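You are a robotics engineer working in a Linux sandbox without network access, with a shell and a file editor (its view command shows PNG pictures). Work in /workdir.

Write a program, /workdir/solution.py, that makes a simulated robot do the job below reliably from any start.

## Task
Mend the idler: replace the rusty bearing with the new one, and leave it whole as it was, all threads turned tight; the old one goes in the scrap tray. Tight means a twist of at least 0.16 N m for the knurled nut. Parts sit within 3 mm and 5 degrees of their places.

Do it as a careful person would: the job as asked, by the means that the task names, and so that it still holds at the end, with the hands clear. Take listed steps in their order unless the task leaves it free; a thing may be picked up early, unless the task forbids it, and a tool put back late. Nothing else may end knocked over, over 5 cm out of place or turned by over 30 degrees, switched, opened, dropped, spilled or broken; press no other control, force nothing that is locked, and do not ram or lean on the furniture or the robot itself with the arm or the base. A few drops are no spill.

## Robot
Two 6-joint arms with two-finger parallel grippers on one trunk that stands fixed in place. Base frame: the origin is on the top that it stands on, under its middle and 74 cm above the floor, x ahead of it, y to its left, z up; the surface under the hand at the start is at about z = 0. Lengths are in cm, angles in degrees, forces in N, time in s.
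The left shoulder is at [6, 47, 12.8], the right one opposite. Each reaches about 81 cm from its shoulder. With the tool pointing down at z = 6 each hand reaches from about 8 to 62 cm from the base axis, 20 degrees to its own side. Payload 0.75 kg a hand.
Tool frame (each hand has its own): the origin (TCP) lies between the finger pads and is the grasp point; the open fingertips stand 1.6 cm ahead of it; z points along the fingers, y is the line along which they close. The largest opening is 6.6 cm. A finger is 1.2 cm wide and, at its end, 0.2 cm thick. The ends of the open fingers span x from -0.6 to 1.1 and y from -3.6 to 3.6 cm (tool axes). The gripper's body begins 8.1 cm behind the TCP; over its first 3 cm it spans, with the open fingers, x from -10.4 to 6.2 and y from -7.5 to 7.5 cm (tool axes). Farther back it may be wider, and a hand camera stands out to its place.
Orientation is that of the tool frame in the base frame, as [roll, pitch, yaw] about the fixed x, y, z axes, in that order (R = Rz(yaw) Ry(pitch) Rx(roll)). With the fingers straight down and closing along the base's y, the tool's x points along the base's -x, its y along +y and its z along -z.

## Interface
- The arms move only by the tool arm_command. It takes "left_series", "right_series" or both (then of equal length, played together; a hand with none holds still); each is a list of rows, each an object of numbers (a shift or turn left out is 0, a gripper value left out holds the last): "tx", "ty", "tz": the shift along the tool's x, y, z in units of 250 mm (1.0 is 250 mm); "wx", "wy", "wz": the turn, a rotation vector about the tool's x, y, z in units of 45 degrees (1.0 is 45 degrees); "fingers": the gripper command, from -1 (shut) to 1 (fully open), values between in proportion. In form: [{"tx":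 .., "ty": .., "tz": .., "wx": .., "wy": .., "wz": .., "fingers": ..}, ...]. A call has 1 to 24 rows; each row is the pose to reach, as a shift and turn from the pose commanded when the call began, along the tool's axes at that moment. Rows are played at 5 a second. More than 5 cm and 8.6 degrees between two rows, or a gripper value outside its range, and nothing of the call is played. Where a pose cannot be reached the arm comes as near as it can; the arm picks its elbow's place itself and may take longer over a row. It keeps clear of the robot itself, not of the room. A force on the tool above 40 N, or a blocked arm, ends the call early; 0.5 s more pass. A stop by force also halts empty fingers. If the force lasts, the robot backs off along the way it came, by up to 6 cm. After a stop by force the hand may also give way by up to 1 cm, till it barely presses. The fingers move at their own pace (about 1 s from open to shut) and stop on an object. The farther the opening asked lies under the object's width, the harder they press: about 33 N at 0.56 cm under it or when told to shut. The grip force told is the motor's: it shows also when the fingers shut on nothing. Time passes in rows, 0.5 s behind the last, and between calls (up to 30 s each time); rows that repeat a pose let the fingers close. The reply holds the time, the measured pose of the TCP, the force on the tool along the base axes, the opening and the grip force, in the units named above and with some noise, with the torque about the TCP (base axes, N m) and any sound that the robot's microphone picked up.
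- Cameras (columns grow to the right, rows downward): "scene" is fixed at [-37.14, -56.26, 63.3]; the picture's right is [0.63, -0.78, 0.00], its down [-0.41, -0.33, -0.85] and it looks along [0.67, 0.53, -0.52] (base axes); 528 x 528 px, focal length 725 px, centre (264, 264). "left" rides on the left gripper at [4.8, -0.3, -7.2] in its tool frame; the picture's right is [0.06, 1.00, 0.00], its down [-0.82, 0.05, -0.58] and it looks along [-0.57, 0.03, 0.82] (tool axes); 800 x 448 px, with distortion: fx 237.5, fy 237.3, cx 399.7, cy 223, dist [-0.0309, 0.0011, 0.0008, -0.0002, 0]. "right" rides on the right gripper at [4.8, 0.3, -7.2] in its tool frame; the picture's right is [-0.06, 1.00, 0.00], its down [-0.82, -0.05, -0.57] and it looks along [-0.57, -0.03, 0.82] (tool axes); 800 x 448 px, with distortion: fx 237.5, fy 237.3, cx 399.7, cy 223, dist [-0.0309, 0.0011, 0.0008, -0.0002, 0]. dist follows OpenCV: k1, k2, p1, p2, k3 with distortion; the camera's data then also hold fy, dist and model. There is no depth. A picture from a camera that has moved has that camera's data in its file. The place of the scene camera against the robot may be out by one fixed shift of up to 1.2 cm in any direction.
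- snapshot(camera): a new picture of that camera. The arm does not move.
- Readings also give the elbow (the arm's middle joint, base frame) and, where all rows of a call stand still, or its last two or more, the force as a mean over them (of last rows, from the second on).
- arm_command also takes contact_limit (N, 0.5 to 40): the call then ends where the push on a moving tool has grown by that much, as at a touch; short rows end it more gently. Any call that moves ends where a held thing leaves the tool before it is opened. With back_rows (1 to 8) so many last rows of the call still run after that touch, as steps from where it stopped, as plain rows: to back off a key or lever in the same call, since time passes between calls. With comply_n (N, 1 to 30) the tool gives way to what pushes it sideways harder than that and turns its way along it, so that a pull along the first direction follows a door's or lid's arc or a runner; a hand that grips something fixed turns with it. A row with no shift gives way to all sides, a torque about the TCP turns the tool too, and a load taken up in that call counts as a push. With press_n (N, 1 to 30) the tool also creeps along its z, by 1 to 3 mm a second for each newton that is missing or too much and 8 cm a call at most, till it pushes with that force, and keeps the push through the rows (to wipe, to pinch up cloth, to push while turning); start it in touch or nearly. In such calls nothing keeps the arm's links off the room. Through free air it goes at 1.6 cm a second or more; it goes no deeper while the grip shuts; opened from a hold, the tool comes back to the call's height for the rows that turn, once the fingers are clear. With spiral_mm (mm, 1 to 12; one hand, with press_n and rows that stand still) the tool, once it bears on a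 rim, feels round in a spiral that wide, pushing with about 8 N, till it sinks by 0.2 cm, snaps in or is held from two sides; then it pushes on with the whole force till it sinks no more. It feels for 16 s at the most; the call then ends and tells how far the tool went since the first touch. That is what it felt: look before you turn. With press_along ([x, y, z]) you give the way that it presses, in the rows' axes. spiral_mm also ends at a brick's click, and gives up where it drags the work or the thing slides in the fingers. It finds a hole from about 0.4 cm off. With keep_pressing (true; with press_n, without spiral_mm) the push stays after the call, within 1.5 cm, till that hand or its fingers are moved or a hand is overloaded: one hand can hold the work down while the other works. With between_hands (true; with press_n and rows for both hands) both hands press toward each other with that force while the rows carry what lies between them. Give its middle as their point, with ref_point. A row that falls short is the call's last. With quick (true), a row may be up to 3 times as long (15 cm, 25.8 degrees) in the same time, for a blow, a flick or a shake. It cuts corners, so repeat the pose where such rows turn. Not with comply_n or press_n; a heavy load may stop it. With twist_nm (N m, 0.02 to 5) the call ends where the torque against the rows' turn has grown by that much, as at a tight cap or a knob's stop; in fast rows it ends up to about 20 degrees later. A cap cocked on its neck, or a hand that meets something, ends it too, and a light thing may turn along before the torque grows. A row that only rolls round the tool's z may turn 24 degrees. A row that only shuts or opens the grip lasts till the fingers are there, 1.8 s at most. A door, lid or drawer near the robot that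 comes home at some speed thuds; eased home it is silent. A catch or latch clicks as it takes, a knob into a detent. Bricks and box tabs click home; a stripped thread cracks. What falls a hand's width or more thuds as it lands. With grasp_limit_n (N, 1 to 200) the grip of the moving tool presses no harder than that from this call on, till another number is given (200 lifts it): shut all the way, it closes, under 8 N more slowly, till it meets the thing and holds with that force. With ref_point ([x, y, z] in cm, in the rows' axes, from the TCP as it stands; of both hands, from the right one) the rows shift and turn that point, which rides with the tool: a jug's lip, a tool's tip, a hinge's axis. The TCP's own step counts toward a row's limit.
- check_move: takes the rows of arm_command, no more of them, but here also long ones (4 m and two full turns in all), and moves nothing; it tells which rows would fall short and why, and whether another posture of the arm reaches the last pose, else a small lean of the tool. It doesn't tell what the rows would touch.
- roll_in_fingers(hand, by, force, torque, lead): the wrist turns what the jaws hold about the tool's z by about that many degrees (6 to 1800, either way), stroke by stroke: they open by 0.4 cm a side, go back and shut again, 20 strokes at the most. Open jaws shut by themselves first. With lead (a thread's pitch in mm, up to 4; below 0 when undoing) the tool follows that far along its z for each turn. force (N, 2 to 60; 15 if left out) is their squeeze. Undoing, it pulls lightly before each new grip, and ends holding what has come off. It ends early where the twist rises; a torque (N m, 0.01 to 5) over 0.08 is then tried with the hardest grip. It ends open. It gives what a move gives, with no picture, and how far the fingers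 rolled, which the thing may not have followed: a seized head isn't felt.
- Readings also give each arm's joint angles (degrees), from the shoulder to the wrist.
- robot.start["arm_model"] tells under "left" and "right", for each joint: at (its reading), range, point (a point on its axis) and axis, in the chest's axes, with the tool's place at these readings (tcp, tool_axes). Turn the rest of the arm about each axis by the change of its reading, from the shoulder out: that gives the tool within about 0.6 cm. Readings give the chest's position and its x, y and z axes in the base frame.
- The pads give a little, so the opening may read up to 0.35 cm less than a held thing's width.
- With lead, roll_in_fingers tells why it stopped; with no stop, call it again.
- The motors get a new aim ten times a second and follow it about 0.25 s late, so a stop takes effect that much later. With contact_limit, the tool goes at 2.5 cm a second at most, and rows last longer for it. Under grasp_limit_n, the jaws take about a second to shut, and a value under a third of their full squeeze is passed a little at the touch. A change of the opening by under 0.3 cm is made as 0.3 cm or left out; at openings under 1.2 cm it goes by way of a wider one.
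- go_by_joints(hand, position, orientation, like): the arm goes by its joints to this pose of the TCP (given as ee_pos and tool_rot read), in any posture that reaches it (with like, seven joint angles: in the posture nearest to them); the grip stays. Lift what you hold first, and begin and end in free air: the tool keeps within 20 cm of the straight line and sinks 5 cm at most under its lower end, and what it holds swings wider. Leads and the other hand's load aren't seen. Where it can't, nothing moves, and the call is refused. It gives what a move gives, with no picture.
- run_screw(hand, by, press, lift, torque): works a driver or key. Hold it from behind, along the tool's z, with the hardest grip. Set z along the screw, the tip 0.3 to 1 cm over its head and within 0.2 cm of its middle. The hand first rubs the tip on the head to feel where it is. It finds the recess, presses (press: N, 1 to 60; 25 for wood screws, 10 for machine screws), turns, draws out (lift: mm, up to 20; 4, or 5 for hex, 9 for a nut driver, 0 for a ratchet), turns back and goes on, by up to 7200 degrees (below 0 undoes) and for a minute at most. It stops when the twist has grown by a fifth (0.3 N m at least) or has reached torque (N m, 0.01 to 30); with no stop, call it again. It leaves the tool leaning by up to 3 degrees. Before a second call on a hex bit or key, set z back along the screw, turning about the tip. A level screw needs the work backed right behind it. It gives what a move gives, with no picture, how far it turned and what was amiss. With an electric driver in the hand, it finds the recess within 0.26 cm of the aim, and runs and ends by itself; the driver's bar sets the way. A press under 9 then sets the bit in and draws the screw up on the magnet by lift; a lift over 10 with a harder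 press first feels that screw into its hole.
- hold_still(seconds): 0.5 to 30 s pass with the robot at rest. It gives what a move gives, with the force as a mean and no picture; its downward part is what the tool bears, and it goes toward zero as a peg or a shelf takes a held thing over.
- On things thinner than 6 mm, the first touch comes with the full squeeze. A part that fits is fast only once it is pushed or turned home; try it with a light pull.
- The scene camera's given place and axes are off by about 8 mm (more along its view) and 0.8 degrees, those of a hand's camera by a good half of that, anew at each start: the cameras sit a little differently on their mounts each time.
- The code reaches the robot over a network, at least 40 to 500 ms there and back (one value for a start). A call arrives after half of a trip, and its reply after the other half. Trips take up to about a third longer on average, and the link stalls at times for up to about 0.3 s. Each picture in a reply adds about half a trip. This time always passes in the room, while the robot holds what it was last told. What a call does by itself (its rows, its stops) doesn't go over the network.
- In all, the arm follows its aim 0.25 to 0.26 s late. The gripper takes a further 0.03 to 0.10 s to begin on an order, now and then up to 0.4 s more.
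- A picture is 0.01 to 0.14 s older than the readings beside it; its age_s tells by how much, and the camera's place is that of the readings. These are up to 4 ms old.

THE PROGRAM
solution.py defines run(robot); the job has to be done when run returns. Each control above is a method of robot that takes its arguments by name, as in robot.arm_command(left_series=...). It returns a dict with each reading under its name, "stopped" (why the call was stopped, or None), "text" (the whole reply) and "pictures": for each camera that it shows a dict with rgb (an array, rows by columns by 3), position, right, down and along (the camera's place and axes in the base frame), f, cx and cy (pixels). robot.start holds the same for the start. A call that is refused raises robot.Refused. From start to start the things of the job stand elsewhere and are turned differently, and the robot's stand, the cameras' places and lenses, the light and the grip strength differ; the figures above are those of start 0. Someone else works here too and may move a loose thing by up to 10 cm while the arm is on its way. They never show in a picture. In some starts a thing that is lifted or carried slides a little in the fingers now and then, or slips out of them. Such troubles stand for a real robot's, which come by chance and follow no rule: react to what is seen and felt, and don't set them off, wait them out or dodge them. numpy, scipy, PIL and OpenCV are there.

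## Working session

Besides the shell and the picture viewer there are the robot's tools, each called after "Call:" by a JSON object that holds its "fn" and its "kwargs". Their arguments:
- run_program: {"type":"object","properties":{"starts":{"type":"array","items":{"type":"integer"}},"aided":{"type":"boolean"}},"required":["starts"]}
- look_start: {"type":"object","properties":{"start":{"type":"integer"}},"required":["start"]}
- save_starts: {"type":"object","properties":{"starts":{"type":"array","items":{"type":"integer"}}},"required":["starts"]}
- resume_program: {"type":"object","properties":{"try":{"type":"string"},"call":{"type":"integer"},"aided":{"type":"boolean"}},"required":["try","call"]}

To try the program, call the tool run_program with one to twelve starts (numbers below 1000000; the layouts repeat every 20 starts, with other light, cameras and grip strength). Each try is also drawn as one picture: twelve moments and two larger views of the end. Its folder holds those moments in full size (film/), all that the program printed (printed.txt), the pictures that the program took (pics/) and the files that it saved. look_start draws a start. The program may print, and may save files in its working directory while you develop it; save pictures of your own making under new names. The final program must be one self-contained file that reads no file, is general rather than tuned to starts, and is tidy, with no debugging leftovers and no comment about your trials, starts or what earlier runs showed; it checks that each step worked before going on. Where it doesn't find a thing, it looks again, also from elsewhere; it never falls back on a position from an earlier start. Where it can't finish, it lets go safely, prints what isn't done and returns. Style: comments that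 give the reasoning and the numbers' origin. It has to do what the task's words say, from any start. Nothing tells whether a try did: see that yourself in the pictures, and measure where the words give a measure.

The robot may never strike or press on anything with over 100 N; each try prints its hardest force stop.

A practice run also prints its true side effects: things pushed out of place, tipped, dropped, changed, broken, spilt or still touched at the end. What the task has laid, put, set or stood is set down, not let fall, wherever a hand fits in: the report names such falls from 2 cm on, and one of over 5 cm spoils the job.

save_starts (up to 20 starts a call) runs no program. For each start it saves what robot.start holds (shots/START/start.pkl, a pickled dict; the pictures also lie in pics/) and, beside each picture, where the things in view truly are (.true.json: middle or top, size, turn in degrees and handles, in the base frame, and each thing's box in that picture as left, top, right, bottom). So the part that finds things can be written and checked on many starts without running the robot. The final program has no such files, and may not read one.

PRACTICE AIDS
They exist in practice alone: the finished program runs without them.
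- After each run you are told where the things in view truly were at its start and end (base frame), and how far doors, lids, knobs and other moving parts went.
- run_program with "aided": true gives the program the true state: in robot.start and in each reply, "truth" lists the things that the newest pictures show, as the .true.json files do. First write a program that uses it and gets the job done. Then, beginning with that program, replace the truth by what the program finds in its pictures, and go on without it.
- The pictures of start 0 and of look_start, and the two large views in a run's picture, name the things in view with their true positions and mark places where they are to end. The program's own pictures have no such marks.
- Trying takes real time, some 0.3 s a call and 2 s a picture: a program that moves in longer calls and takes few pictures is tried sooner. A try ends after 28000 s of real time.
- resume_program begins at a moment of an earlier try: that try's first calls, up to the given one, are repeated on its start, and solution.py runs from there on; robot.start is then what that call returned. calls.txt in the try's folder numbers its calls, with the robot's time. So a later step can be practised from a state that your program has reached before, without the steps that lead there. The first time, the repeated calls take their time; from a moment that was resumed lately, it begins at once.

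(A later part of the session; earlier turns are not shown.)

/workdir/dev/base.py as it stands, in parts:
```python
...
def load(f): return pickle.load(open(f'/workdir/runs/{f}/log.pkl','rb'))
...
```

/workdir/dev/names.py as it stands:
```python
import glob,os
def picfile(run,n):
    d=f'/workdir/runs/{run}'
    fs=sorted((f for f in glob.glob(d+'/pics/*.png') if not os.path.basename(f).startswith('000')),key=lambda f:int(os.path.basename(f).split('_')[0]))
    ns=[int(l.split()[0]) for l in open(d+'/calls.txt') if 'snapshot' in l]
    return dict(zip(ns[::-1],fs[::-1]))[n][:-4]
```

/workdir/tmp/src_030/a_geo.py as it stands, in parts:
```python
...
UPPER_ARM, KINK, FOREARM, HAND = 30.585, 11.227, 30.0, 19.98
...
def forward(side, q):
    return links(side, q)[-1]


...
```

```bash
cd /workdir && cat src/b_vis.py; cat dev/tr.sh; cat dev/traced.py | head -150
```

```text
# ---------------------------------------------------------------- the things
# Sizes were measured with the hand cameras. A part's frame lies in the middle of
# its underside. `rings` are its sharp circular edges as (radius, height), `solid`
# the cylinders (radius, from, to) that can hide them, `grip` the height of the
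# fingertips when it is held, `width` the opening read then, and `seat` the height
# of its underside on the shaft. It is recognised where a `share` of its rings lies
# on edges; the pulley's steps, all one grey, show least. Only the nut has other
# rings from `below`.

Part = namedtuple('Part', 'name rings solid grip width seat colour share below', defaults=[()])
NUT = Part('nut', ((1.365, 1.53), (.405, 1.53)), ((1.365, .5, 1.53), (.8, 0, 1.53)), .6, 2.54, 10.1, 'grey', .7,
           ((1.365, .5), (.8, 0), (.49, 0)))
WASHER = Part('washer', ((1.605, .4), (.46, .4)), ((1.605, 0, .4),), 0, 3.03, 9.67, 'grey', .55)
NEW = Part('new bearing', ((1.48, 1.1), (.62, 1.1)), ((1.48, 0, 1.1),), .25, 2.83, 2.8, 'grey', .52)
OLD = NEW._replace(name='rusty bearing', colour='rust')
# The pulley is gripped by its hub. The bush and the washer ride on it, fenced in by the fingers.
STACK = Part('pulley', ((4.41, 1.42), (3.635, 2.87), (2.81, 4.12), (1.605, 6.17)),
             ((4.41, 0, 1.42), (3.635, 1.42, 2.87), (2.81, 2.87, 4.12), (1.605, 4.12, 6.17)), 4.35, 3.28, 3.9, 'grey', .4)
BARE_PULLEY = STACK._replace(rings=STACK.rings[:3])
# Between the jaws the washer has play, and the new bearing is near enough to show its chamfers.
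WHEN_HELD = {STACK: BARE_PULLEY, NEW: NEW._replace(rings=((1.445, 1.1), (.66, 1.1)))}

PLATE, BOARD, TRAY = (8., 5.2, 1.65), (7., 5., .9), (6., 4.5, 2.6)  # half length, half width, top
PEG, TRAY_FLOOR = (.6, 1.5), .4  # radius and top of the peg in the board's middle
PLATE_FOOT = .38  # the plate's sides end this far above the table
PLATE_HOLES = [(a * 6.2, b * 3.4) for a in (-1, 1) for b in (-1, 1)]
SHAFT = [(2.2, 1.65, 2.8), (.6, 2.8, 10.9)]
SHAFT_STEP, STUD_TOP = 9.8, 10.9

# Outline of the +y finger's end as the hand camera sees it, in tool axes with the
# jaws shut, and the middle of the fingertips, which is the point that is steered.
FINGER = np.array([[1.37, 1.64, -1.44], [.89, .01, 1.56], [-.11, -.01, 1.40], [-1.21, .30, -1.48]])
TIP = np.array([.38, 0, 1.5])


# -------------------------------------------------------------------- vision
# In this section M is always the pose of the thing in the camera's frame.

class Picture:
    """A picture with its lens. Colours are judged against the table's wood,
    which takes out the camera's colour cast and the light's strength."""

    def __init__(self, data):
        self.image = data['rgb'].astype(np.float32)
        U, _, Vt = np.linalg.svd(np.array([data['right'], data['down'], data['along']], float).T)
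        self.told = pose(U @ Vt, data['position'])
        self.focal = np.array([data['f'], data.get('fy', data['f'])])
        self.centre = np.array([data['cx'], data['cy']])
        self.distortion = np.array(data.get('dist', np.zeros(5)), float)
        self.blind = np.zeros(self.image.shape[:2], np.uint8)
        some = self.image[::3, ::3].reshape(-1, 3) + 1
        red, yellow = np.log(some[:, 0] / some[:, 1]), np.log(some[:, 1] / some[:, 2])
        wooden = (yellow > .35) & (yellow < 1) & (red > .05) & (red < .45) & (some[:, 0] > 70)
        self.wood = np.median(some[wooden], 0) if wooden.sum() > 50 else np.array([150., 120, 75])

    def tones(self, rgb):
        """Brightness, redness and yellowness as logarithms; wood has 0 for each."""
        L = np.log((np.maximum(rgb, 0) + 3) / (self.wood + 3))
        return L[..., 1], L[..., 0] - L[..., 1], L[..., 1] - L[..., 2]

    def project(self, P):
        z = np.maximum(P[..., 2], 1e-3)
        x, y = P[..., 0] / z, P[..., 1] / z
        k1, k2, p1, p2, k3 = self.distortion
        r2 = np.minimum(x * x + y * y, 6)
        g = 1 + r2 * (k1 + r2 * (k2 + r2 * k3))
        return np.stack([x * g + 2 * p1 * x * y + p2 * (r2 + 2 * x * x),
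                         y * g + 2 * p2 * x * y + p1 * (r2 + 2 * y * y)], -1) * self.focal + self.centre

    def sample(self, uv):
        uv = uv.astype(np.float32)
        return cv2.remap(self.image, uv[..., 0], uv[..., 1], cv2.INTER_CUBIC, borderMode=cv2.BORDER_REPLICATE)

    def shows(self, uv, margin=4):
        """Which of these pixels lie in the picture and not behind the fingers."""
        rows, columns = self.blind.shape
        u, v = np.clip(uv[..., 0], 0, columns - 1), np.clip(uv[..., 1], 0, rows - 1)
        return ((u > margin) & (u < columns - 1 - margin) & (v > margin) & (v < rows - 1 - margin)
                & (self.blind[v.astype(int), u.astype(int)] == 0))

    def blank_fingers(self, mount, opening):
        for sign in (-1, 1):
            outline = np.vstack([[1.9, 3.3, -4.3], FINGER, [-2.1, .5, -4.]])
            uv = self.project(carry(inv(mount), (outline + [0, opening / 2, 0]) * [1, sign, 1]))
            edge = self.centre[0] + sign * 900
            cv2.fillPoly(self.blind, [np.int32(np.r_[uv, [[uv[-1, 0], 600], [edge, 600], [edge, uv[0, 1]]]])], 1)
        self.blind = cv2.dilate(self.blind, np.ones((7, 7), np.uint8))

    def plan(self, M, z, half, cell):
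        """The plane at height z of frame M seen from above: its tones, which cells
        the picture shows, and the cells' coordinates along either axis."""
        grid = np.arange(-half, half + cell / 2, cell)
        X, Y = np.meshgrid(grid, grid)
        P = carry(M, np.stack([X, Y, np.full_like(X, z)], -1))
        uv = self.project(P)
        seen = self.shows(uv, 1) & (P[..., 2] > .3 * norm(P, axis=-1))
        return self.tones(cv2.GaussianBlur(self.sample(uv), (0, 0), .8)), seen, grid


def painted(tones, colour):
    """Which pixels have this colour; each limit lies midway between neighbours."""
    bright, red, yellow = tones
    green = (.5 * yellow - red > .14) & (bright > -1.5)
    if colour == 'green':
        return green
    if colour == 'red':
        return (red > .3) & (bright > -2.3)
    if colour == 'rust':
        return (red > .17) & (red - yellow < .5)
    if colour == 'grey':
        return (yellow < -.15) & (red < .1) & (bright > -1.4) & ~green
    warm = (red > -.12) & (red < .25) & (yellow > -.15)
    if colour == 'brown':
        return warm & (red > .03) & (bright < -.35)
    return warm & (bright > -.9)


def blurred(mask, kernel):
    """The share of the kernel that the mask fills, for every place."""
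    kernel = kernel.astype(np.float32)
    return cv2.filter2D(mask.astype(np.float32), -1, kernel / kernel.sum(), borderType=cv2.BORDER_CONSTANT)


def find_slab(picture, M, size, colour, half, yaws, cell=.25):
    """Place and yaw, in frame M, of a coloured oblong with wood round it, and a
    score that is 1 where all of that is seen."""
    length, width, top = size
    tones, seen, grid = picture.plan(M, top, half, cell)
    own = seen & painted(tones, colour)
    sign = own * 1. - (seen & painted(tones, 'wood') & ~own)
    X, Y = np.meshgrid(*[cell * np.arange(-(11 // cell), 11 // cell + 1)] * 2)
    best = -np.inf, None
    for yaw in yaws:
        u, v = np.abs(np.tensordot(rz(yaw)[:2, :2].T, [X, Y], 1))
        inner = (u < length) & (v < width)
        rim = (u < length + 1.2) & (v < width + 1.2) & ~inner
        score = .7 * blurred(sign, inner) - .3 * blurred(sign, rim)
        i, j = np.unravel_index(score.argmax(), score.shape)
        if score[i, j] > best[0]:
            best = score[i, j], pose(rz(yaw), [grid[j], grid[i], 0])
    return best[::-1]


def circle(radius, z, count, middle=(0, 0)):
    """Points and tangents of a level circle."""
    a = np.arange(count) * 2 * np.pi / count
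    c, s, flat = np.cos(a), np.sin(a), np.zeros(count)
    return np.c_[middle[0] + radius * c, middle[1] + radius * s, flat + z], np.c_[-s, c, flat]


def hidden(P, eye, cylinders, grow=0.):
    """Which points the cylinders round the z axis hide from the eye."""
    d = eye - P
    d[np.abs(d[:, 2]) < 1e-9, 2] = 1e-9
    nearest = -(P[:, :2] * d[:, :2]).sum(1) / np.maximum((d[:, :2] ** 2).sum(1), 1e-9)
    out = np.zeros(len(P), bool)
    for radius, low, high in cylinders:
        ends = np.sort([(low + .01 - P[:, 2]) / d[:, 2], (high - .01 - P[:, 2]) / d[:, 2]], 0).clip(0, 1)
        t = np.clip(nearest, *ends)
        out |= (ends[1] > ends[0]) & (norm(P[:, :2] + t[:, None] * d[:, :2], axis=1) < radius + grow - .002)
    return out


def across(picture, M, P, tangents):
    """Pixels of edge points, and the edge's normal there."""
    uv = picture.project(carry(M, P))
    t = picture.project(carry(M, P + .01 * tangents)) - uv
    return uv, np.c_[-t[:, 1], t[:, 0]] / (norm(t, axis=1)[:, None] + 1e-12)


def find_edges(picture, M, P, tangents, span, strength):
    """Looks `span` pixels to either side of each edge point for the peak of
    strength(colours, their slope). Gives its pixel, the normal and its height."""
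    uv, n = across(picture, M, P, tangents)
    s = np.arange(-span - 4, span + 4.01, .5)
    line, along = uv[:, None] + s[None, :, None] * n[:, None], n[:, None, ::-1] * [1, -1]
    colours = sum(picture.sample(line + k * along) for k in (-.8, 0, .8)) / 3
    g = strength(colours, 2 * gaussian_filter1d(colours, 1.2, axis=1, order=1))
    peak = (g >= np.roll(g, 1, 1)) & (g >= np.roll(g, -1, 1)) & (np.abs(s) <= span)
    k = np.where(peak, g * np.exp(-.5 * (s / (1.2 * span)) ** 2), -1e9).argmax(1).clip(1, len(s) - 2)
    i = np.arange(len(P))
    a, b, c = g[i, k - 1], g[i, k], g[i, k + 1]
    offset = s[k] + .5 * np.clip(.5 * (a - c) / np.minimum(a - 2 * b + c, -1e-6), -.5, .5)
    return uv + offset[:, None] * n, n, b * peak[i, k]


def brighter(colours, slope):
    return slope[..., 0]


def any_change(colours, slope):
    return norm(slope, axis=2) / (norm(colours.mean(1), axis=1)[:, None] + 25)


def align(picture, M, P, pixels, normals, span, guess, weight):
    """Robust least squares: the pose that brings the points P onto the edges found,
    held toward `guess` by `weight`. Also the misses and the pose's information."""
    def misses(M):
        return ((picture.project(carry(M, P)) - pixels) * normals).sum(1)

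    for _ in range(4):
        r = misses(M)
        J = np.array([(misses(M @ step) - r) / 1e-3 for step in SMALL_STEPS]).T
        w = 1 / max(span / 4, .6) ** 2 / (1 + (r / max(span / 6, .3)) ** 2)
        information = J.T @ (J * w[:, None])
        M = M @ twist(-np.linalg.solve(information + weight, J.T @ (w * r) + weight @ gap(guess, M)))
    return M, np.abs(misses(M)), information


SMALL_STEPS = [twist(e * 1e-3) for e in np.eye(6)]


def within(*spread):
    return np.diag(1 / np.array(spread, float) ** 2)


def fit_plate(picture, M, guess, weight, spans, cylinders):
    """Fits the bracket's outline and its four holes. Gives the pose, its
    information, and whether enough of the outline was found."""
    def green_to_wood(colours, slope):
        _, red, yellow = picture.tones(gaussian_filter1d(colours, 1.5, axis=1))
        fits = (np.roll(red, 6, 1) < -.17) & (np.roll(red, -5, 1) > -.12) & (np.roll(yellow, -5, 1) > -.15)
        return slope[..., 0] * fits

    def clear(P, grow):
        return ~hidden(P, eye, cylinders, grow) & picture.shows(picture.project(carry(M, P)))

    for span in spans:
        eye, P, tangents = inv(M)[:3, 3], [], []
        for k in range(4):
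            out, half = PLATE[k % 2], PLATE[1 - k % 2]
            normal, along = rz(90 * k).T[:2]
            # A side that faces the camera meets the wood at its foot.
            z = PLATE_FOOT if eye @ normal > out else PLATE[2]
            s = np.arange(.4 - half, half - .39, .3)
            P.append(normal * out + s[:, None] * along + [0, 0, z])
            tangents.append(np.tile(along, (len(s), 1)))
        P, tangents = np.vstack(P), np.vstack(tangents)
        due = clear(P, .25)
        if due.sum() < 25:
            return M, None, False
        pixels, normals, strength = find_edges(picture, M, P[due], tangents[due], span, green_to_wood)
        good = (strength > 3) & picture.shows(pixels)
        found = [(P[due][good], pixels[good], normals[good])]
        for hole in PLATE_HOLES if span <= 3 else ():
            P, tangents = circle(.44, PLATE[2], 8, hole)
            if clear(P, .15).all():
                pixels, normals, strength = find_edges(picture, M, P, tangents, 1.5, lambda c, slope: slope[..., 1])
                if strength.min() > 5:
                    found.append((P, pixels, normals))
        M, miss, information = align(picture, M, *map(np.vstack, zip(*found)), span, guess, weight)
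    return M, information, (miss[:good.sum()] < .6).sum() >= max(25, .6 * due.sum())


def outline(picture, M, part):
    """The points of a part's rings that can be seen, with their tangents. Rings seen
    nearly edge-on are left out, as any straight edge would fit them."""
    eye = inv(M)[:3, 3]
    rings = part.below if part.below and eye[2] < 0 else part.rings
    P, tangents = map(np.vstack, zip(*(circle(r, z, int(16 + 20 * min(r, 2))) for r, z in rings)))
    seen = (~hidden(P, eye, part.solid) & picture.shows(picture.project(carry(M, P)))
            & (np.abs(eye[2] - P[:, 2]) > .35 * norm(eye - P, axis=1)))
    return P[seen], tangents[seen]


def fit_part(picture, part, guess, spread, search=0.):
    """Fits a part's rings, first trying level shifts of up to `search` cm.
    Gives the pose and the share of the visible rings that lies on edges."""
    M = guess
    P, tangents = outline(picture, M, part)
    if len(P) < 25:
        return M, 0.
    if search:
        pixel = norm(M[:3, 3]) / picture.focal[0]
        grid = np.arange(-search, search + pixel, max(1.5 * pixel, search / 20))
        shifts = np.array([[x, y, 0] for x in grid for y in grid])
        n, uv = across(picture, M, P, tangents)[1], picture.project(carry(M, P + shifts[:, None]))
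        a, b = picture.sample(uv + 1.5 * n), picture.sample(uv - 1.5 * n)
        score = np.minimum(norm(a - b, axis=2) / (norm(a + b, axis=2) + 50), .15).mean(1)
        M = M @ pose(None, shifts[score.argmax()])
    for span in (4, 2.5, 1.5):
        P, tangents = outline(picture, M, part)
        if len(P) < 25:
            return M, 0.
        pixels, normals, strength = find_edges(picture, M, P, tangents, span, any_change)
        good = strength > .04
        M, miss, _ = align(picture, M, P[good], pixels[good], normals[good], span, guess, within(*spread))
    return M, np.exp(-.5 * (miss / .45) ** 2).sum() / len(P)


def postures(part, face):
    """How a part may lie with the middle of its widest face at this place: flat, propped up, or on its head."""
    axes = [np.eye(3)] + [rz(yaw) @ ry(13 if part is STACK else 30) for yaw in range(0, 360, 90)]
    poses = [pose(axis, face) @ pose(None, [0, 0, -part.solid[0][2]]) for axis in axes]
    return poses + [pose(rx(180), face)] * bool(part.below)


def upper_face(part, M):
    return carry(M, [0, 0, part.solid[0][2] * (M[2, 2] > 0)])


def find_blobs(picture, M, part, half, cell=.25):
    """Places in frame M where a disc of the part's colour stands out, best first."""
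    radius, _, top = part.solid[0]
    tones, seen, grid = picture.plan(M, top, half, cell)
    mask = seen & painted(tones, part.colour)
    r = np.hypot(*np.meshgrid(*[cell * np.arange(-((radius + 1.5) // cell), (radius + 1.5) // cell + 1)] * 2))
    score = blurred(mask, (r < radius) & (r > .4 * radius)) - blurred(mask, (r > radius + .4) & (r < radius + 1.3))
    peaks = np.argwhere((score == cv2.dilate(score, np.ones((9, 9)))) & (score > .25))
    return [np.array([grid[j], grid[i], 0]) for i, j in sorted(peaks, key=lambda p: -score[tuple(p)])[:6]]


def fit_fingers(picture, mount, opening):
    """Corrects the camera's pose on the gripper from the fingers' outline, dark
    against the table. Gives None where the outline isn't clear."""
    P, tangents = [], []
    for sign in (-1, 1):
        V = (FINGER + [0, opening / 2, 0]) * [1, sign, 1]
        for k, stretch in enumerate(((.35, .92, 16), (.2, .8, 8), (.08, .8, 16))):
            d = V[k + 1] - V[k]
            P.append(V[k] + np.linspace(*stretch)[:, None] * d)
            tangents.append(np.tile(sign * d / norm(d), (stretch[2], 1)))
    P, tangents, M = np.vstack(P), np.vstack(tangents), inv(mount)
    grid = np.arange(-1.5, 1.51, .15)
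    shifts = np.array(np.meshgrid(grid, grid, grid[::2])).reshape(3, -1).T
    n, uv = across(picture, M, P, tangents)[1], picture.project(carry(M, P)[None] + shifts[:, None])
    a, b = picture.sample(uv + 3 * n)[..., 0], picture.sample(uv - 3 * n)[..., 0]
    M = pose(None, shifts[np.clip((a - b) / (a + b + 20), -.25, .25).mean(1).argmax()]) @ M
    for span in (5, 3, 2):
        pixels, normals, strength = find_edges(picture, M, P, tangents, span, brighter)
        good = strength > 4
        M, miss, _ = align(picture, M, P[good], pixels[good], normals[good], span, inv(mount), within(9, 9, 9, .3, .3, .3))
    return inv(M) if (miss < .7).sum() > .75 * len(P) else None
#!/bin/bash
# tr.sh run from to [exclude-regex] [width]
awk -v a=$2 -v b=$3 '$1+0>=a && $1+0<=b' /workdir/runs/$1/trace.txt | sed -E 's/ +/ /g; s/^ //; s/^([0-9]+) [0-9.]+ /\1 /; s/= None //; s/lean /l/; s/(right|left), //; s/\[ /[/g; s/ \]/]/g; s/(settle|move|go)\([^)]*\)/\1/' | grep -vE "> |release|best_yaw|${4:-NOTHING}" | cut -c1-${5:-150}
HEADS='calibrate search examine pick grasp lay grip_on_shaft regrip_nut slide hover recover approach tighten'
LINES='go spot_slab spot measure_held free_place height_on_shaft nut_is_free best_yaw spin_nut refit washer_offset'
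```

```bash
cd /workdir && ls runs | tail -14; dev/tr.sh 031_start105 411 485 | grep -v " \. tip" | cut -c1-220 | head -150
```

```text
030_start119
030_start123
031_start105
031_start110
031_start114
031_start118
031_start122
031_start123
031_start125
031_start126
031_start128
031_start129
031_start131
031_start135
411 washer_offset(pic, [37.83 8.89 20.72]/44.3, [41.78 4.53 3.9]/0.0) = [-0. -0.02 -0.06] tip [-0.24 0.19 13.16] l8.9 q5 -3 open 4.44 Mz 0.01 
411 ===== nuton
413 go tip [-5.12 17.78 15.59] l0.1 q5 -2 open 5.06 Mz 0.07 
414 spot() = [37.87 20.99 0.28]/0.6 
414 < search = [37.87 20.99 0.28]/0.6 tip [-5.12 17.78 15.59] l0.1 q5 -2 open 5.06 Mz 0.07 
415 go tip [-3.77 17.73 5.52] l10.4 q5 52 open 5.06 Mz -0.01 
417 go tip [-5.12 16.47 5.6] l10.3 q5 -58 open 5.06 Mz 0.01 
418 < examine = [37.98 21. 0.12]/0.0 tip [-5.12 16.47 5.6] l10.3 q5 -58 open 5.06 Mz 0.01 
420 go tip [-4.02 16.63 5.79] l0.2 q5 -3 open 4.16 Mz -0.05 
421 refit() = ([37.99 20.98 0.06]/0.0,0.86) 
422 move tip [-4.07 16.64 2.93] l0.1 q5 -3 open 4.16 Mz 0.00 
422 settle tip [-4.07 16.64 2.93] l0.1 q5 -3 open 4.16 Mz 0.00 
423 refit() = ([38.04 21.01 0.09]/0.1,0.67) 
424 move tip [-3.99 16.65 0.68] l0.1 q5 -3 open 4.16 Mz 0.08 
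424 settle tip [-3.99 16.65 0.68] l0.1 q5 -3 open 4.16 Mz 0.08 
425 refit() = ([38.04 21.03 0.09]/0.1,0.61) 
426 grip(nut, [38.04 21.03 0.09]/0.1, 200) = True tip [-3.99 16.69 0.56] l0.1 q5 -3 open 2.49 Mz 0.02 part [-3.74 16.5 0.09]/0.1 
427 move tip [-3.9 16.64 2.69] l0.1 q5 -3 open 2.49 Mz -0.06 part [-3.66 16.44 2.22]/0.1 
428 TRUE knurled nut [36.9, 21.3, 2.9] 0 -37.0
428 measure_held(left) = True tip [-3.9 16.64 2.69] l0.1 q5 -3 open 2.49 Mz -0.06 part [-3.65 16.45 2.2]/0.2 held [-0.31 0.01 0.5]/0.2
428 < grasp = True tip [-3.9 16.64 2.69] l0.1 q5 -3 open 2.49 Mz -0.06 part [-3.65 16.45 2.2]/0.2 
428 < pick tip [-3.9 16.64 2.69] l0.1 q5 -3 open 2.49 Mz -0.06 part [-3.65 16.45 2.2]/0.2 
429 measure_held(left) = True tip [-3.9 16.64 2.69] l0.1 q5 -3 open 2.49 Mz -0.06 part [-3.64 16.45 2.19]/0.0 held [-0.32 0.01 0.51]/0.1
431 go tip [0.02 -0.31 12.41] l0.2 q5 -163 open 2.46 Mz -0.05 part [-0.1 -0.01 11.91]/0.1 
432 TRUE knurled nut [40.6, 4.9, 12.6] 2 111.0
432 sighted True shift [0.04 0.1 -0.07]
432 < approach = pic tip [-0.09 -0.33 12.34] l0.3 q5 -163 open 2.46 Mz -0.05 part [-0.21 -0.03 11.84]/0.2 
432 measure_held(pic) = True tip [-0.09 -0.33 12.34] l0.3 q5 -163 open 2.46 Mz -0.05 part [-0.21 -0. 11.69]/0.7 held [-0.35 0. 0.65]/0.7
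433 move tip [0.02 -0.31 12.11] l0.7 q5 -163 open 2.46 Mz -0.05 part [-0.1 0.03 11.46]/0.1 
434 TRUE knurled nut [40.7, 4.9, 12.3] 1 112.0
434 sighted True shift [-0.02 0.02 0.01]
434 measure_held(pic) = True tip [0.01 -0.34 12.12] l0.7 q5 -163 open 2.46 Mz -0.05 part [-0.11 -0.01 11.48]/0.1 held [-0.35 0. 0.65]/0.8
435 settle tip [0.17 -0.33 11.98] l1.1 q5 -163 open 2.46 Mz -0.05 part [0.04 0. 11.34]/0.3 
436 TRUE knurled nut [40.9, 4.9, 12.2] 1 112.0
436 sighted True shift [0.01 -0. -0.01]
436 measure_held(pic) = True tip [0.17 -0.32 11.97] l1.1 q5 -163 open 2.46 Mz -0.05 part [0.04 0.01 11.33]/0.3 held [-0.35 0. 0.65]/0.8
436 < hover tip [0.17 -0.32 11.97] l1.1 q5 -163 open 2.46 Mz -0.05 part [0.04 0.01 11.33]/0.3 
437 lower([41.97 4.23 10.74]/0.8, 0.10, 0.15) = True tip [0.02 -0.25 12.13] l0.6 q5 -163 open 2.46 Mz 0.02 part [-0.11 0.08 11.49]/0.2 
438 roll(332, 15, twist_nm=0.12) = 328.86 tip [0.24 -0.25 12.59] l0.1 q5 166 open 2.46 Mz 0.02 part [-0.03 -0.04 11.94]/0.7 
441 nut_is_free() = True tip [0.36 -0.38 13.37] l0.5 q5 166 open 2.46 Mz -0.03 part [0.09 -0.17 12.72]/1.3 
442 move tip [0.37 -0.33 13.64] l0.7 q5 166 open 2.46 Mz -0.04 part [0.11 -0.12 12.99]/1.5 
443 roll(-332) = -331.34 tip [0.25 -0.51 14.14] l1.4 q5 -165 open 2.46 Mz 0.03 part [0.13 -0.21 13.49]/2.1 
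444 move tip [0.17 -0.35 11.8] l0.8 q5 -163 open 2.46 Mz 0.04 part [0.05 -0.02 11.16]/0.1 
445 TRUE knurled nut [40.9, 4.9, 12.0] 1 112.0
445 sighted True shift [-0.02 -0.01 0.01]
445 measure_held(pic) = True tip [0.19 -0.36 11.81] l0.8 q5 -163 open 2.46 Mz 0.04 part [0.07 -0.04 11.18]/0.1 held [-0.33 0. 0.63]/0.8
454 settle tip [0.15 -0.38 11.88] l0.4 q5 -163 open 2.46 Mz -0.03 part [0.04 -0.06 11.25]/0.5 
455 TRUE knurled nut [40.9, 4.8, 12.1] 1 111.0
455 sighted True shift [-0.02 -0.01 0.02]
455 measure_held(pic) = True tip [0.17 -0.38 11.9] l0.4 q5 -163 open 2.46 Mz -0.03 part [0.05 -0.05 11.25]/0.3 held [-0.35 0. 0.65]/0.7
455 < hover tip [0.17 -0.38 11.9] l0.4 q5 -163 open 2.46 Mz -0.03 part [0.05 -0.05 11.25]/0.3 
459 lower([41.94 4.24 10.75]/0.7, 0.10, 0.15) = True tip [0.1 -0.46 11.72] l0.5 q5 -163 open 2.49 Mz 0.02 part [-0.03 -0.13 11.07]/0.2 
460 roll(332, 15, twist_nm=0.12) = 329.21 tip [0.19 -0.21 11.82] l0.3 q5 166 open 2.49 Mz 0.01 part [-0.08 0.01 11.17]/0.4 
466 nut_is_free() = False tip [0.51 -0.38 12.21] l0.7 q5 166 open 2.49 Mz 0.02 part [0.24 -0.16 11.56]/1.4 
469 settle tip [0.38 -0.25 11.47] l0.2 q5 166 open 3.98 Mz 0.01 
470 roll(-332.02) = -331.77 tip [0.12 -0.42 11.32] l0.6 q5 -166 open 3.98 Mz -0.03 
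471 TRUE knurled nut [47.8, 1.7, 2.4] 180 10.0
471 sighted True shift [0. 0. 0.]
471 height_on_shaft(nut, 0.05) tip [0.12 -0.42 11.32] l0.6 q5 -166 open 3.98 Mz -0.03 
472 roll(89.75) = 89.11 tip [-0.41 -0.25 11.02] l0.7 q5 -77 open 3.98 Mz 0.04 
473 sighted True shift [0.03 -0.06 0.02]
473 height_on_shaft(nut, 0.40) tip [-0.38 -0.2 11.04] l0.6 q5 -77 open 3.98 Mz 0.04 
474 roll(-89.36) = -88.46 tip [0.16 -0.41 10.98] l0.5 q5 -165 open 3.98 Mz -0.06 
475 sighted True shift [0.03 0.05 -0.01]
475 height_on_shaft(nut, 0.10) tip [0.1 -0.42 10.97] l0.6 q5 -165 open 3.98 Mz -0.06 
479 settle tip [0.13 -0.21 11.24] l0.4 q5 -165 open 3.98 Mz -0.03 
480 grip(nut, [41.82 4.53 10.75]/0.0, 18) = False tip [-0.01 -0.35 11.3] l0.4 q5 -165 open 0.00 Mz -0.01 
480 TROUBLE the jaws missed the nut
483 move tip [0.12 -0.41 14.43] l1.7 q5 -165 open 4.71 Mz -0.04 
485 go tip [-2.49 3.36 15.03] l3.7 q5 -3 open 4.71 Mz 0.00 
```

```bash
cd /workdir && cat dev/base.py | head -60; cat dev/build.py; ls dev
```

```text
import pickle,sys,glob
exec(open('/workdir/src/a_geo.py').read()); exec(open('/workdir/src/b_vis.py').read())
np.set_printoptions(precision=2,suppress=True,linewidth=200)
def load(f): return pickle.load(open(f'/workdir/runs/{f}/log.pkl','rb'))
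def pic_of(l):
    p=Picture(l['p'])
    if 'mount' in l: p.blank_fingers(l['mount'],l['open'])
    return p
def tru(l,name):
    for t in l['truth'] or []:
        if name in t['name'] and 'centre' in t: return t
def draw(p,M,part,half=60,sc=3,txt=''):
    P,_=outline(p,M,part); uv=p.project(carry(M,P)); c=p.project(carry(M,[[0,0,part.solid[-1][2]/2]]))[0]
    A=np.array([[sc,0,sc*(half-c[0])],[0,sc,sc*(half-c[1])]],float)
    im=cv2.warpAffine(np.uint8(p.image[...,::-1]).copy(),A,(int(2*half*sc),)*2,flags=cv2.INTER_CUBIC)
    for u in uv@A[:,:2].T+A[:,2]: cv2.circle(im,tuple(np.int32(u*16)),12,(0,255,0),-1,cv2.LINE_AA,4)
    cv2.putText(im,txt,(3,14),0,.45,(0,255,255),1); return im
def montage(ims,cols,out):
    while len(ims)%cols: ims.append(ims[0]*0)
    cv2.imwrite(out,np.vstack([np.hstack(ims[i:i+cols]) for i in range(0,len(ims),cols)]))
import json; exec(open("/workdir/dev/names.py").read())
def logpic(run,l,mask=True):
    f=picfile(run,l["n"])
    d=json.load(open(f+'.json')); d['rgb']=cv2.imread(f+'.png')[...,::-1].copy(); p=Picture(d)
    if mask: p.blank_fingers(l['mount'],l['open'])
    return p
def pics(run): return {l['n']:l for l in load(run)['pics']}
import sys,pickle,os
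# build.py [final] | [resume=TRY:STEP] [until=STEP] [verbose]
opt=dict((a.split('=')+[''])[:2] for a in sys.argv[1:])
s=''.join(open(f'/workdir/src/{f}.py').read() for f in ('a_geo','b_vis','c_arm','d_job'))
if 'final' not in opt:
    res=None
    if 'resume' in opt:
        t,st=opt['resume'].split(':'); res=('/workdir/runs/'+t,st)
        print('call',pickle.load(open(f'{res[0]}/ck_{st}.pkl','rb'))['n'])
    s+=f"\nRESUME={res!r}; UNTIL={opt.get('until','')!r}; VERBOSE={'verbose' in opt}\n"
    s+=open('/workdir/dev/traced.py').read()+open('/workdir/dev/harness.py').read()
    if 'extra' in opt: s+=open('/workdir/dev/'+opt['extra']).read()
open('/workdir/solution.py','w').write(s); compile(s,'solution.py','exec')
arm.py
base.py
build.py
dbg.py
exp1.py
exp10.py
exp11.py
exp12.py
exp13.py
exp2.py
exp3.py
exp4.py
exp5.py
exp6.py
exp7.py
exp8.py
exp9.py
harness.py
kin.py
lm.py
m2.py
mont.py
names.py
pm.py
sub.py
t1.py
t10.py
t11.py
t12.py
t13.py
t14.py
t15.py
t16.py
t17.py
t18.py
t19.py
t2.py
t20.py
t21.py
t22.py
t23.py
t24.py
t25.py
t26.py
t27.py
t28.py
t29.py
t3.py
t30.py
t31.py
t32.py
t33.py
t34.py
t35.py
t36.py
t37.py
t38.py
t39.py
t4.py
t40.py
t41.py
t42.py
t43.py
t44.py
t5.py
t6.py
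t7.py
t8.py
t9.py
tr.sh
traced.py
vis.py
```

```bash
cd /workdir && cat dev/harness.py; python3 - <<'E'
exec(open('/workdir/dev/base.py').read())
L=load('031_start105')
print(L.keys()); print(L['calls'][400])
E
```

```text
# ======================= DEV HARNESS =======================
import pickle, traceback, sys, functools
np.set_printoptions(precision=2, suppress=True, linewidth=220)
class Proxy:
    def __init__(s, robot, n=0):
        s.r, s.n, s.start, s.Refused, s.truth, s.t = robot, n, robot.start, robot.Refused, {}, 0
        s.note(robot.start)
    def note(s, r):
        s.t = r.get('t', s.t); s.last = r
        for t in r.get('truth') or []:
            if 'centre' in t: s.truth[t['name']] = dict(t, n=s.n)
    def __getattr__(s, k):
        f = getattr(s.r, k)
        def g(**kw):
            try: r = f(**kw)
            except s.Refused as e: trace('REFUSED', e); print('[refused]', end=' '); raise
            s.n += 1; s.note(r); return r
        return g
TRACE = open('trace.txt', 'w'); LOG = []; CALLS = []; DEPTH = [0]; PX = [None]; JOB = [None]
def trace(*a):
    print(f'{PX[0].n:4d} {PX[0].t:6.1f} ' + '  ' * DEPTH[0], *a, file=TRACE, flush=True)
def brief(v):
    if isinstance(v, Arm): return v.side
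    if isinstance(v, Part): return v.name
    if isinstance(v, Picture): return 'pic'
    if isinstance(v, np.ndarray): return f'{v[:3,3]}/{lean(v):.1f}' if v.shape == (4, 4) else str(v)
    if isinstance(v, (float, np.floating)): return f'{v:.2f}'
    if isinstance(v, tuple) and len(v) < 4: return '(' + ','.join(map(brief, v)) + ')'
    if isinstance(v, (list, type({}.values()))): return f'[{len(v)}]'
    return str(v)[:60]
def tipof(a):
    B = a.bracket()[:3, 3] if a.anchor is not None else 0
    return f'tip {a.tool()[:3,3]-B} lean {lean(a.tool()):.1f} q5 {a.q[5]:.0f} open {a.opening:.2f} Mz {a.twist:.2f}' + (f' part {(a.tool()@a.held)[:3,3]-B}/{lean(a.tool()@a.held):.1f}' if a.part and a.held is not None else '') + (f' STOP {a.stopped}' if a.stopped else '')
def traced(cls, name, head=False):
    import inspect
    static = isinstance(inspect.getattr_static(cls, name), staticmethod); f = getattr(cls, name)
    def g(*a, **k):
        arm = next((x for x in a if isinstance(x, Arm)), None)
        if arm is None and not static and name not in ('spot', 'free_place'): arm = a[0].main
        args = ', '.join([brief(x) for x in a[0 if static else 1:]] + [f'{n}={brief(v)}' for n, v in k.items()])
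        if name in ('refit', 'spot', 'spot_slab'): args = ''
        if head: trace(f'> {name}({args})')
        DEPTH[0] += 1
        try: r = f(*a, **k)
        finally: DEPTH[0] -= 1
        if name != 'refit' or sys._getframe(1).f_code.co_name in ('grasp', 'lay'):
            trace(f'< {name}' if head else f'{name}({args})', '=', brief(r), tipof(arm) if arm else '', f'held {brief(arm.held)}' if name == 'measure_held' else '')
        return r
    setattr(cls, name, staticmethod(g) if static else g)
for n in 'settle lower roll grip release move'.split(): traced(Arm, n)
for n in HEADS.split(): traced(Job, n, True)
for n in LINES.split(): traced(Job, n)
_snap, _call, _sight = Arm.snap, Arm.call, Arm.sight
SEEN = {}
def snap(self):
    p = _snap(self); P = PX[0]
    LOG.append(dict(n=P.n, side=self.side, cam=self.camera(), tool=self.tool(), B=None if self.anchor is None else self.bracket(), open=self.opening, mount=self.mount, lens=self.lens(), held=self.held, part=self.part and self.part.name, truth=P.last.get('truth'), fn=sys._getframe(1).f_code.co_name + '/' + sys._getframe(2).f_code.co_name))
    for k, t in P.truth.items():
        if t['n'] == P.n and 'leaflet' not in k:
            v = (t['centre'], t['tilt'], t['yaw'] if 'brack' in k or 'nut' in k else 0)
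            if SEEN.get(k) != v: SEEN[k] = v; trace('      TRUE', k, *v)
    return p
def call(self, rows, **kw):
    try: _call(self, rows, **kw)
    finally:
        r = PX[0].last; h = self.side
        CALLS.append(dict(n=PX[0].n, side=h, q=self.q, qc=self.command, way=self.way.copy(), F=r.get(h + '_mean force', r[h + '_force']), M=r[h + '_wrist_torque'], load=self.load, part=self.part and self.part.name))
        if self.stopped: trace('STOPPED', self.stopped, 'F', r[h + '_force'])
        for l in r['text'].split('\n'):
            if any(w in l.lower() for w in ('sound', 'thud', 'click', 'crack', 'heard')): trace('SOUND', l[:150])
        if VERBOSE and self.part: trace('   .', tipof(self), 'F', np.array(r.get(h + '_mean force', r[h + '_force'])))
def sight(self, *a, **k):
    b = inv(self.bracket()) @ self.tool(); r = _sight(self, *a, **k); d = (inv(self.bracket()) @ self.tool())[:3, 3] - b[:3, 3]
    trace('sighted', r, 'shift', d)
    if LOG: LOG[-1].update(cam=self.camera(), tool=self.tool(), B=self.bracket(), mount=self.mount, lens=self.lens())
    return r
Arm.snap, Arm.call, Arm.sight = snap, call, sight
PARTS = {p.name: p for p in (NUT, STACK, OLD, NEW)}
def enc(v):
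    return ('part', v.name) if isinstance(v, Part) else ('arm', v.side) if isinstance(v, Arm) else ('list', [enc(x) for x in v]) if isinstance(v, list) else ('dict', [(enc(k), enc(x)) for k, x in v.items()]) if isinstance(v, dict) else ('raw', v)
def dump(job):
    return dict(n=PX[0].n, job={k: enc(v) for k, v in job.__dict__.items()}, arms={a.side: {k: enc(v) for k, v in a.__dict__.items() if k != 'robot'} for a in job.arms})
def restore(robot, S):
    job = Job.__new__(Job); arms = {h: Arm.__new__(Arm) for h in S['arms']}
    dec = lambda e: PARTS[e[1]] if e[0] == 'part' else arms[e[1]] if e[0] == 'arm' else [dec(x) for x in e[1]] if e[0] == 'list' else {dec(k): dec(x) for k, x in e[1]} if e[0] == 'dict' else e[1]
    for h, a in arms.items(): a.__dict__.update({k: dec(v) for k, v in S['arms'][h].items()}, robot=robot)
    job.__dict__.update({k: dec(v) for k, v in S['job'].items()})
    return job
SHORT = 'survey nutoff stackoff scrap newon stackon nuton rest'.split()
_ti = Trouble.__init__
def ti(self, *a):
    _ti(self, *a); trace('TROUBLE', *a); print(f'[{PX[0].n}: {a[0]}]', end=' ')
Trouble.__init__ = ti
def run(robot):
    import time; t0 = time.time()
    S = pickle.load(open(f'{RESUME[0]}/ck_{RESUME[1]}.pkl', 'rb')) if RESUME else None
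    P = PX[0] = Proxy(robot, S['n'] if S else 0)
    job = JOB[0] = restore(P, S) if S else Job(P)
    steps = list(zip(SHORT, [f for _, f in job.steps()]))
    if S: steps = steps[SHORT.index(RESUME[1]):]
    try:
        for name, step in steps:
            pickle.dump(dump(job), open(f'ck_{name}.pkl', 'wb'))
            trace('=====', name); print(f'{name}@{P.n}', end=' ')
            job.persist(step)
            if name == UNTIL: break
        print('DONE', P.n, P.t, job.main.side, f'wall {time.time() - t0:.0f} cpu {time.process_time():.0f}')
    except Exception as e:
        trace(traceback.format_exc()); print('FAILED', P.n, repr(e))
    pickle.dump(dict(pics=LOG, calls=CALLS), open('log.pkl', 'wb'))
dict_keys(['pics', 'calls'])
{'n': 561, 'side': 'left', 'q': array([-60.16,  36.3 ,  49.1 ,  20.25,  86.95, -61.29]), 'qc': array([-60.21,  36.26,  48.18,  20.32,  87.29, -61.08]), 'way': array([-1.,  1., -1., -1.,  1.,  1.]), 'F': [-9.26, 16.18, -5.86], 'M': [-0.18, -0.25, -0.12], 'load': 0.0, 'part': None}
```

```bash
cd /workdir && python3 - <<'E'
exec(open('/workdir/dev/base.py').read())
L=load('031_start105')
for c in L['calls']:
    if 430<=c['n']<=470:
        st=(UPPER_ARM+FOREARM)*np.cos(np.radians(c['qc'][2]-KINK)/2)
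        print(c['n'],'q',c['q'][:5],'qc-q',(c['qc']-c['q'])[:5],'way',c['way'][:5],'F',np.round(c['F']),f"z {forward('left',c['q'])[2,3]:.2f} zc {forward('left',c['qc'])[2,3]:.2f} st {st:.2f}")
E
dev/tr.sh 031_start125 400 600 | grep -v " \. tip" | grep -E "TRUE (knurled|idler|new)|=====|STOPPED|TROUBLE|SOUND|tighten|spin_nut|roll\(3|nut_is" | cut -c1-160
```

```text
430 q [-45.51  26.45  69.91   1.67  87.74] qc-q [ 0.01  0.   -1.35 -0.06  0.52] way [-1.  1. -1. -1.  1.] F [-11.  11.  -4.] z 13.76 zc 14.44 st 53.16
431 q [-50.1   46.54  34.79   1.57 102.69] qc-q [-0.12  0.31 -2.02 -0.04  0.98] way [-1.  1. -1. -1.  1.] F [-15.  20.  -7.] z 13.71 zc 14.44 st 59.52
433 q [-50.13  47.58  33.27   1.92 103.7 ] qc-q [-0.1   0.34 -1.4   0.22  0.42] way [-1.  1. -1.  1.  1.] F [-16.  20.  -6.] z 13.50 zc 13.88 st 59.60
435 q [-50.13  48.58  31.67   2.24 104.63] qc-q [-0.1  -0.39  0.01  0.12 -0.52] way [-1.  1. -1.  1.  1.] F [-8. 10. -2.] z 13.37 zc 13.73 st 59.62
437 q [-50.09  47.06  34.2    1.98 103.16] qc-q [ 0.16 -1.94 -0.97 -0.09  0.18] way [ 1. -1.  1. -1. -1.] F [ 18. -22.   5.] z 13.52 zc 15.84 st 59.47
438 q [-50.1   47.29  32.9    1.89 103.8 ] qc-q [ 0.16 -2.17  0.33  0.   -0.46] way [ 1. -1.  1. -1. -1.] F [ 14. -17.   4.] z 13.96 zc 15.84 st 59.47
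439 q [-50.1   47.08  33.53   1.9  103.38] qc-q [ 0.16 -1.96 -0.3  -0.   -0.04] way [ 1. -1.  1. -1. -1.] F [ 15. -19.   5.] z 13.84 zc 15.84 st 59.47
440 q [-50.09  47.6   31.69   1.86 104.48] qc-q [-0.01 -1.58  0.57  0.26 -0.73] way [ 0.    0.82 -1.    0.    1.  ] F [-11.  13.  -7.] z 14.28 zc 15.49 st 59.57
441 q [-50.08  47.76  30.51   1.87 105.09] qc-q [-0.01 -1.11 -0.09  0.2  -0.23] way [ 0.    0.91 -1.    0.    1.  ] F [-11.  13.  -7.] z 14.72 zc 15.82 st 59.74
442 q [-50.09  47.58  30.33   2.02 105.29] qc-q [ 0.01 -3.27  1.    0.05 -0.99] way [ 0. -1.  1.  0. -1.] F [ 4. -6. -3.] z 14.99 zc 17.58 st 59.66
443 q [-50.09  47.2   30.09   1.93 105.23] qc-q [-0.   -2.49  0.5   0.14 -0.35] way [ 0. -1.  1.  0. -1.] F [ 17. -22.   6.] z 15.47 zc 17.58 st 59.72
444 q [-50.11  47.96  33.18   2.15 103.45] qc-q [ 0.02 -0.14 -0.21  0.08  0.08] way [ 0.  1.  1.  1. -1.] F [-1.  1.  3.] z 13.19 zc 13.42 st 59.50
446 q [-50.08  48.17  32.79   2.27 104.02] qc-q [-0.01 -2.96  0.42 -0.04 -0.48] way [ 0. -1.  1.  1. -1.] F [ 1.  0. -6.] z 13.20 zc 15.78 st 59.47
447 q [-50.06  47.75  33.11   2.09 103.85] qc-q [-0.03 -2.66  0.09 -0.4  -0.31] way [ 0. -1.  1. -1. -1.] F [ 16. -19.   2.] z 13.43 zc 15.89 st 59.47
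448 q [-50.08  47.37  33.73   1.9  103.14] qc-q [-0.01 -2.28 -0.34 -0.34  0.13] way [ 0. -1.  1. -1. -1.] F [ 19. -22.   4.] z 13.46 zc 15.79 st 59.46
449 q [-50.09  47.4   33.67   1.91 103.17] qc-q [-0.   -2.31 -0.09 -0.34  0.11] way [ 0. -1.  1. -1. -1.] F [ 18. -21.   4.] z 13.46 zc 15.69 st 59.44
450 q [-50.1   47.7   33.29   1.98 103.76] qc-q [ 0.02 -2.61  0.5  -0.01 -0.49] way [ 0. -1.  1.  1. -1.] F [-1.  1. -6.] z 13.39 zc 15.59 st 59.41
451 q [-50.11  47.62  33.45   1.98 103.67] qc-q [ 0.02 -2.53  0.34  0.07 -0.56] way [ 0. -1.  1.  1. -1.] F [  7. -10.  -1.] z 13.38 zc 15.59 st 59.41
452 q [-50.09  47.54  33.56   2.17 103.48] qc-q [ 0.01 -2.45  0.23 -0.03 -0.57] way [ 0. -1.  1.  1. -1.] F [ 2. -1. -6.] z 13.40 zc 15.59 st 59.41
453 q [-50.1   47.24  34.39   2.03 102.57] qc-q [ 0.01 -2.15 -0.6  -0.31  0.34] way [ 0. -1.  1. -1. -1.] F [ 19. -22.   4.] z 13.25 zc 15.59 st 59.41
454 q [-50.1   47.24  34.39   2.03 102.57] qc-q [ 0.01 -2.28 -0.4  -0.31  0.34] way [ 0. -1.  1. -1. -1.] F [ 19. -23.   4.] z 13.25 zc 15.61 st 59.39
456 q [-50.09  47.27  34.25   1.91 102.72] qc-q [-0.    0.03 -0.86 -0.11  0.39] way [ 0.  1. -1. -1.  1.] F [-7.  8. -0.] z 13.29 zc 13.69 st 59.46
457 q [-50.18  47.07  35.31   2.18 101.98] qc-q [ 0.09  0.15 -0.66 -0.04  0.36] way [ 0.  1.  1.  1. -1.] F [ 2. -4.  4.] z 12.94 zc 13.13 st 59.32
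458 q [-50.19  47.57  34.18   2.08 102.65] qc-q [ 0.26 -0.42 -0.13 -0.28 -0.06] way [ 1.  1. -1. -1.  1.] F [-16.  19.  -6.] z 13.04 zc 13.50 st 59.39
459 q [-50.18  47.4   34.44   1.95 102.49] qc-q [ 0.26 -2.96  0.86 -0.15 -0.65] way [ 1. -1.  1. -1. -1.] F [ 11. -12.   0.] z 13.07 zc 15.43 st 59.25
460 q [-50.07  46.45  36.04   1.76 101.66] qc-q [ 0.15 -2.   -0.74  0.04  0.18] way [ 1. -1.  1. -1. -1.] F [-3.  2. -7.] z 13.16 zc 15.43 st 59.25
461 q [-50.07  46.45  36.04   1.76 101.66] qc-q [ 0.15 -2.   -0.74  0.04  0.18] way [ 1. -1.  1. -1. -1.] F [-2.  2. -6.] z 13.16 zc 15.43 st 59.25
462 q [-50.04  46.43  36.06   1.74 101.35] qc-q [-0.03 -1.2  -1.29  0.23  0.7 ] way [ 0.   0.7 -1.  -0.   1. ] F [ 12. -14.   4.] z 13.16 zc 14.96 st 59.31
463 q [-50.04  46.56  35.79   1.74 101.48] qc-q [-0.   -1.35 -1.02  0.2   0.24] way [ 0.   0.7 -1.  -0.   1. ] F [-5.  5. -5.] z 13.17 zc 14.96 st 59.31
464 q [-50.08  46.58  35.37   1.81 101.59] qc-q [ 0.04 -1.23 -0.86  0.13  0.27] way [-0.    0.71 -1.   -0.    1.  ] F [-7.  7. -7.] z 13.36 zc 14.96 st 59.34
465 q [-50.06  46.64  34.92   2.11 101.65] qc-q [-0.02 -1.23 -0.83 -0.09  0.3 ] way [ 0.    0.73 -1.    0.    1.  ] F [-1.  2. -3.] z 13.54 zc 15.13 st 59.38
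466 q [-50.07  46.6   35.     2.11 101.6 ] qc-q [ 0.01 -2.13  0.03 -0.02 -0.21] way [ 0.  -0.6  1.  -0.  -1. ] F [ 10. -12.  -0.] z 13.53 zc 15.54 st 59.28
467 q [-50.05  46.08  36.42   2.01 100.68] qc-q [-0.01 -1.61 -1.39  0.08  0.71] way [ 0.  -0.6  1.  -0.  -1. ] F [ 16. -20.   4.] z 13.30 zc 15.54 st 59.28
468 q [-50.04  46.27  36.64   1.96 100.87] qc-q [-0.02  0.35 -1.09 -0.16  0.52] way [ 0.  1.  1. -1. -1.] F [-13.  15.  -5.] z 13.01 zc 13.22 st 59.23
469 q [-50.07  46.35  36.91   2.05 100.56] qc-q [ 0.    0.55 -1.36 -0.36  0.84] way [ 0.  1.  1. -1. -1.] F [-8. 10. -3.] z 12.80 zc 12.97 st 59.23
470 q [-50.04  47.21  35.57   1.65 101.66] qc-q [-0.02 -0.32 -0.02  0.03 -0.27] way [ 0.  1.  1. -1. -1.] F [-16.  19.  -5.] z 12.67 zc 12.97 st 59.23
440 ===== nuton
459 TRUE knurled nut [37.0, 21.1, 2.9] 0 -39.0
463 TRUE knurled nut [41.0, 4.7, 12.3] 4 111.0
465 TRUE knurled nut [41.0, 4.6, 12.3] 4 111.0
468 roll(332, 15, twist_nm=0.12) = 329.64 tip [0.23 -0.24 11.9] l0.9 q5 166 open 2.46 Mz 0.06 part [-0.07 0.01 10.79]/0.9 
474 nut_is_free() = False tip [-0.3 -0.03 11.73] l4.2 q5 166 open 2.46 Mz 0.06 part [-0.65 0.27 10.64]/2.7 
480 TRUE new bearing [41.1, 4.6, 3.4] 0 0
480 TRUE knurled nut [41.0, 4.6, 11.6] 0 142.0
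485 roll(332, 20, twist_nm=0.10) = 331.47 tip [0.27 -0.19 11.45] l0.6 q5 165 open 2.52 Mz 0.08 part [0.02 -0.01 10.8]/0.6 
485 spin_nut(1, twist_nm=0.10) = True tip [0.27 -0.19 11.45] l0.6 q5 165 open 2.52 Mz 0.08 part [0.02 -0.01 10.8]/0.6 
488 TRUE knurled nut [41.0, 4.6, 11.5] 0 179.0
494 roll(332, 20, twist_nm=0.10) = 331.71 tip [0.2 -0.22 11.19] l0.9 q5 166 open 2.52 Mz 0.06 part [-0.08 -0. 10.61]/1.0 
494 spin_nut(1, twist_nm=0.10) = True tip [0.2 -0.22 11.19] l0.9 q5 166 open 2.52 Mz 0.06 part [-0.08 -0. 10.61]/1.0 
497 TRUE knurled nut [41.0, 4.6, 11.3] 0 -146.0
500 roll(332, 20, twist_nm=0.10) = 331.79 tip [0.16 -0.17 11.15] l0.8 q5 166 open 2.52 Mz 0.02 part [-0.1 0.02 10.47]/0.9 
500 spin_nut(1, twist_nm=0.10) = True tip [0.16 -0.17 11.15] l0.8 q5 166 open 2.52 Mz 0.02 part [-0.1 0.02 10.47]/0.9 
504 TRUE knurled nut [41.0, 4.6, 11.2] 0 -110.0
509 roll(332, 20, twist_nm=0.10) = 331.91 tip [0.15 -0.18 10.93] l0.9 q5 166 open 2.52 Mz 0.05 part [-0.11 0.02 10.45]/1.0 
509 spin_nut(1, twist_nm=0.10) = True tip [0.15 -0.18 10.93] l0.9 q5 166 open 2.52 Mz 0.05 part [-0.11 0.02 10.45]/1.0 
513 TRUE idler bracket [41.0, 4.7, 5.5] 0 -55.0
513 TRUE new bearing [41.0, 4.6, 3.4] 0 0
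513 TRUE knurled nut [41.0, 4.7, 11.1] 0 -74.0
520 roll(332, 20, twist_nm=0.10) = 331.69 tip [0.16 -0.16 10.97] l0.7 q5 165 open 2.52 Mz 0.08 part [-0.1 0.04 10.26]/0.8 
520 spin_nut(1, twist_nm=0.10) = True tip [0.16 -0.16 10.97] l0.7 q5 165 open 2.52 Mz 0.08 part [-0.1 0.04 10.26]/0.8 
523 TRUE knurled nut [41.0, 4.7, 11.0] 0 -38.0
534 roll(332, 14, twist_nm=0.10) = 331.49 tip [0.12 -0.12 10.87] l0.5 q5 166 open 2.52 Mz 0.08 part [-0.12 0.06 10.13]/0.6 
534 spin_nut(1, twist_nm=0.10) = True tip [0.12 -0.12 10.87] l0.5 q5 166 open 2.52 Mz 0.08 part [-0.12 0.06 10.13]/0.6 
540 TRUE knurled nut [41.0, 4.7, 10.9] 0 -3.0
543 STOPPED stopped in row 8 (left hand): the torque grew by the amount asked; the commanded pose is now the measured one F [9.5, -10.1, 5.4]
543 roll(332, 14, twist_nm=0.10) = 104.26 tip [-0.14 -0.02 10.81] l1.1 q5 -62 open 2.52 Mz -0.20 part [0.15 0.01 10.15]/1.3 STOP stopped in row 8 (lef
543 spin_nut(1, twist_nm=0.10) = False tip [-0.14 -0.02 10.81] l1.1 q5 -62 open 2.52 Mz -0.20 part [0.15 0.01 10.15]/1.3 STOP stopped in row 8 (left h
547 TRUE knurled nut [41.0, 4.7, 10.9] 0 -100.0
552 roll(3, 2) = 1.99 tip [-0.08 -0. 10.37] l1.0 q5 -19 open 2.50 Mz 0.20 part [-0.01 -0.05 10.1]/1.0 
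553 roll(3, 2) = 3.08 tip [-0.09 0. 10.36] l1.0 q5 -16 open 2.50 Mz 0.28 part [-0.02 -0.05 10.09]/1.0 
554 roll(3, 2) = 2.41 tip [-0.1 0.03 10.34] l1.1 q5 -13 open 2.50 Mz 0.33 part [-0.04 -0.02 10.07]/1.0 
554 < tighten = True tip [-0.1 0.03 10.34] l1.1 q5 -13 open 2.50 Mz 0.33 part [-0.04 -0.02 10.07]/1.0 
558 TRUE knurled nut [41.0, 4.7, 10.9] 0 -107.0
558 ===== rest
```

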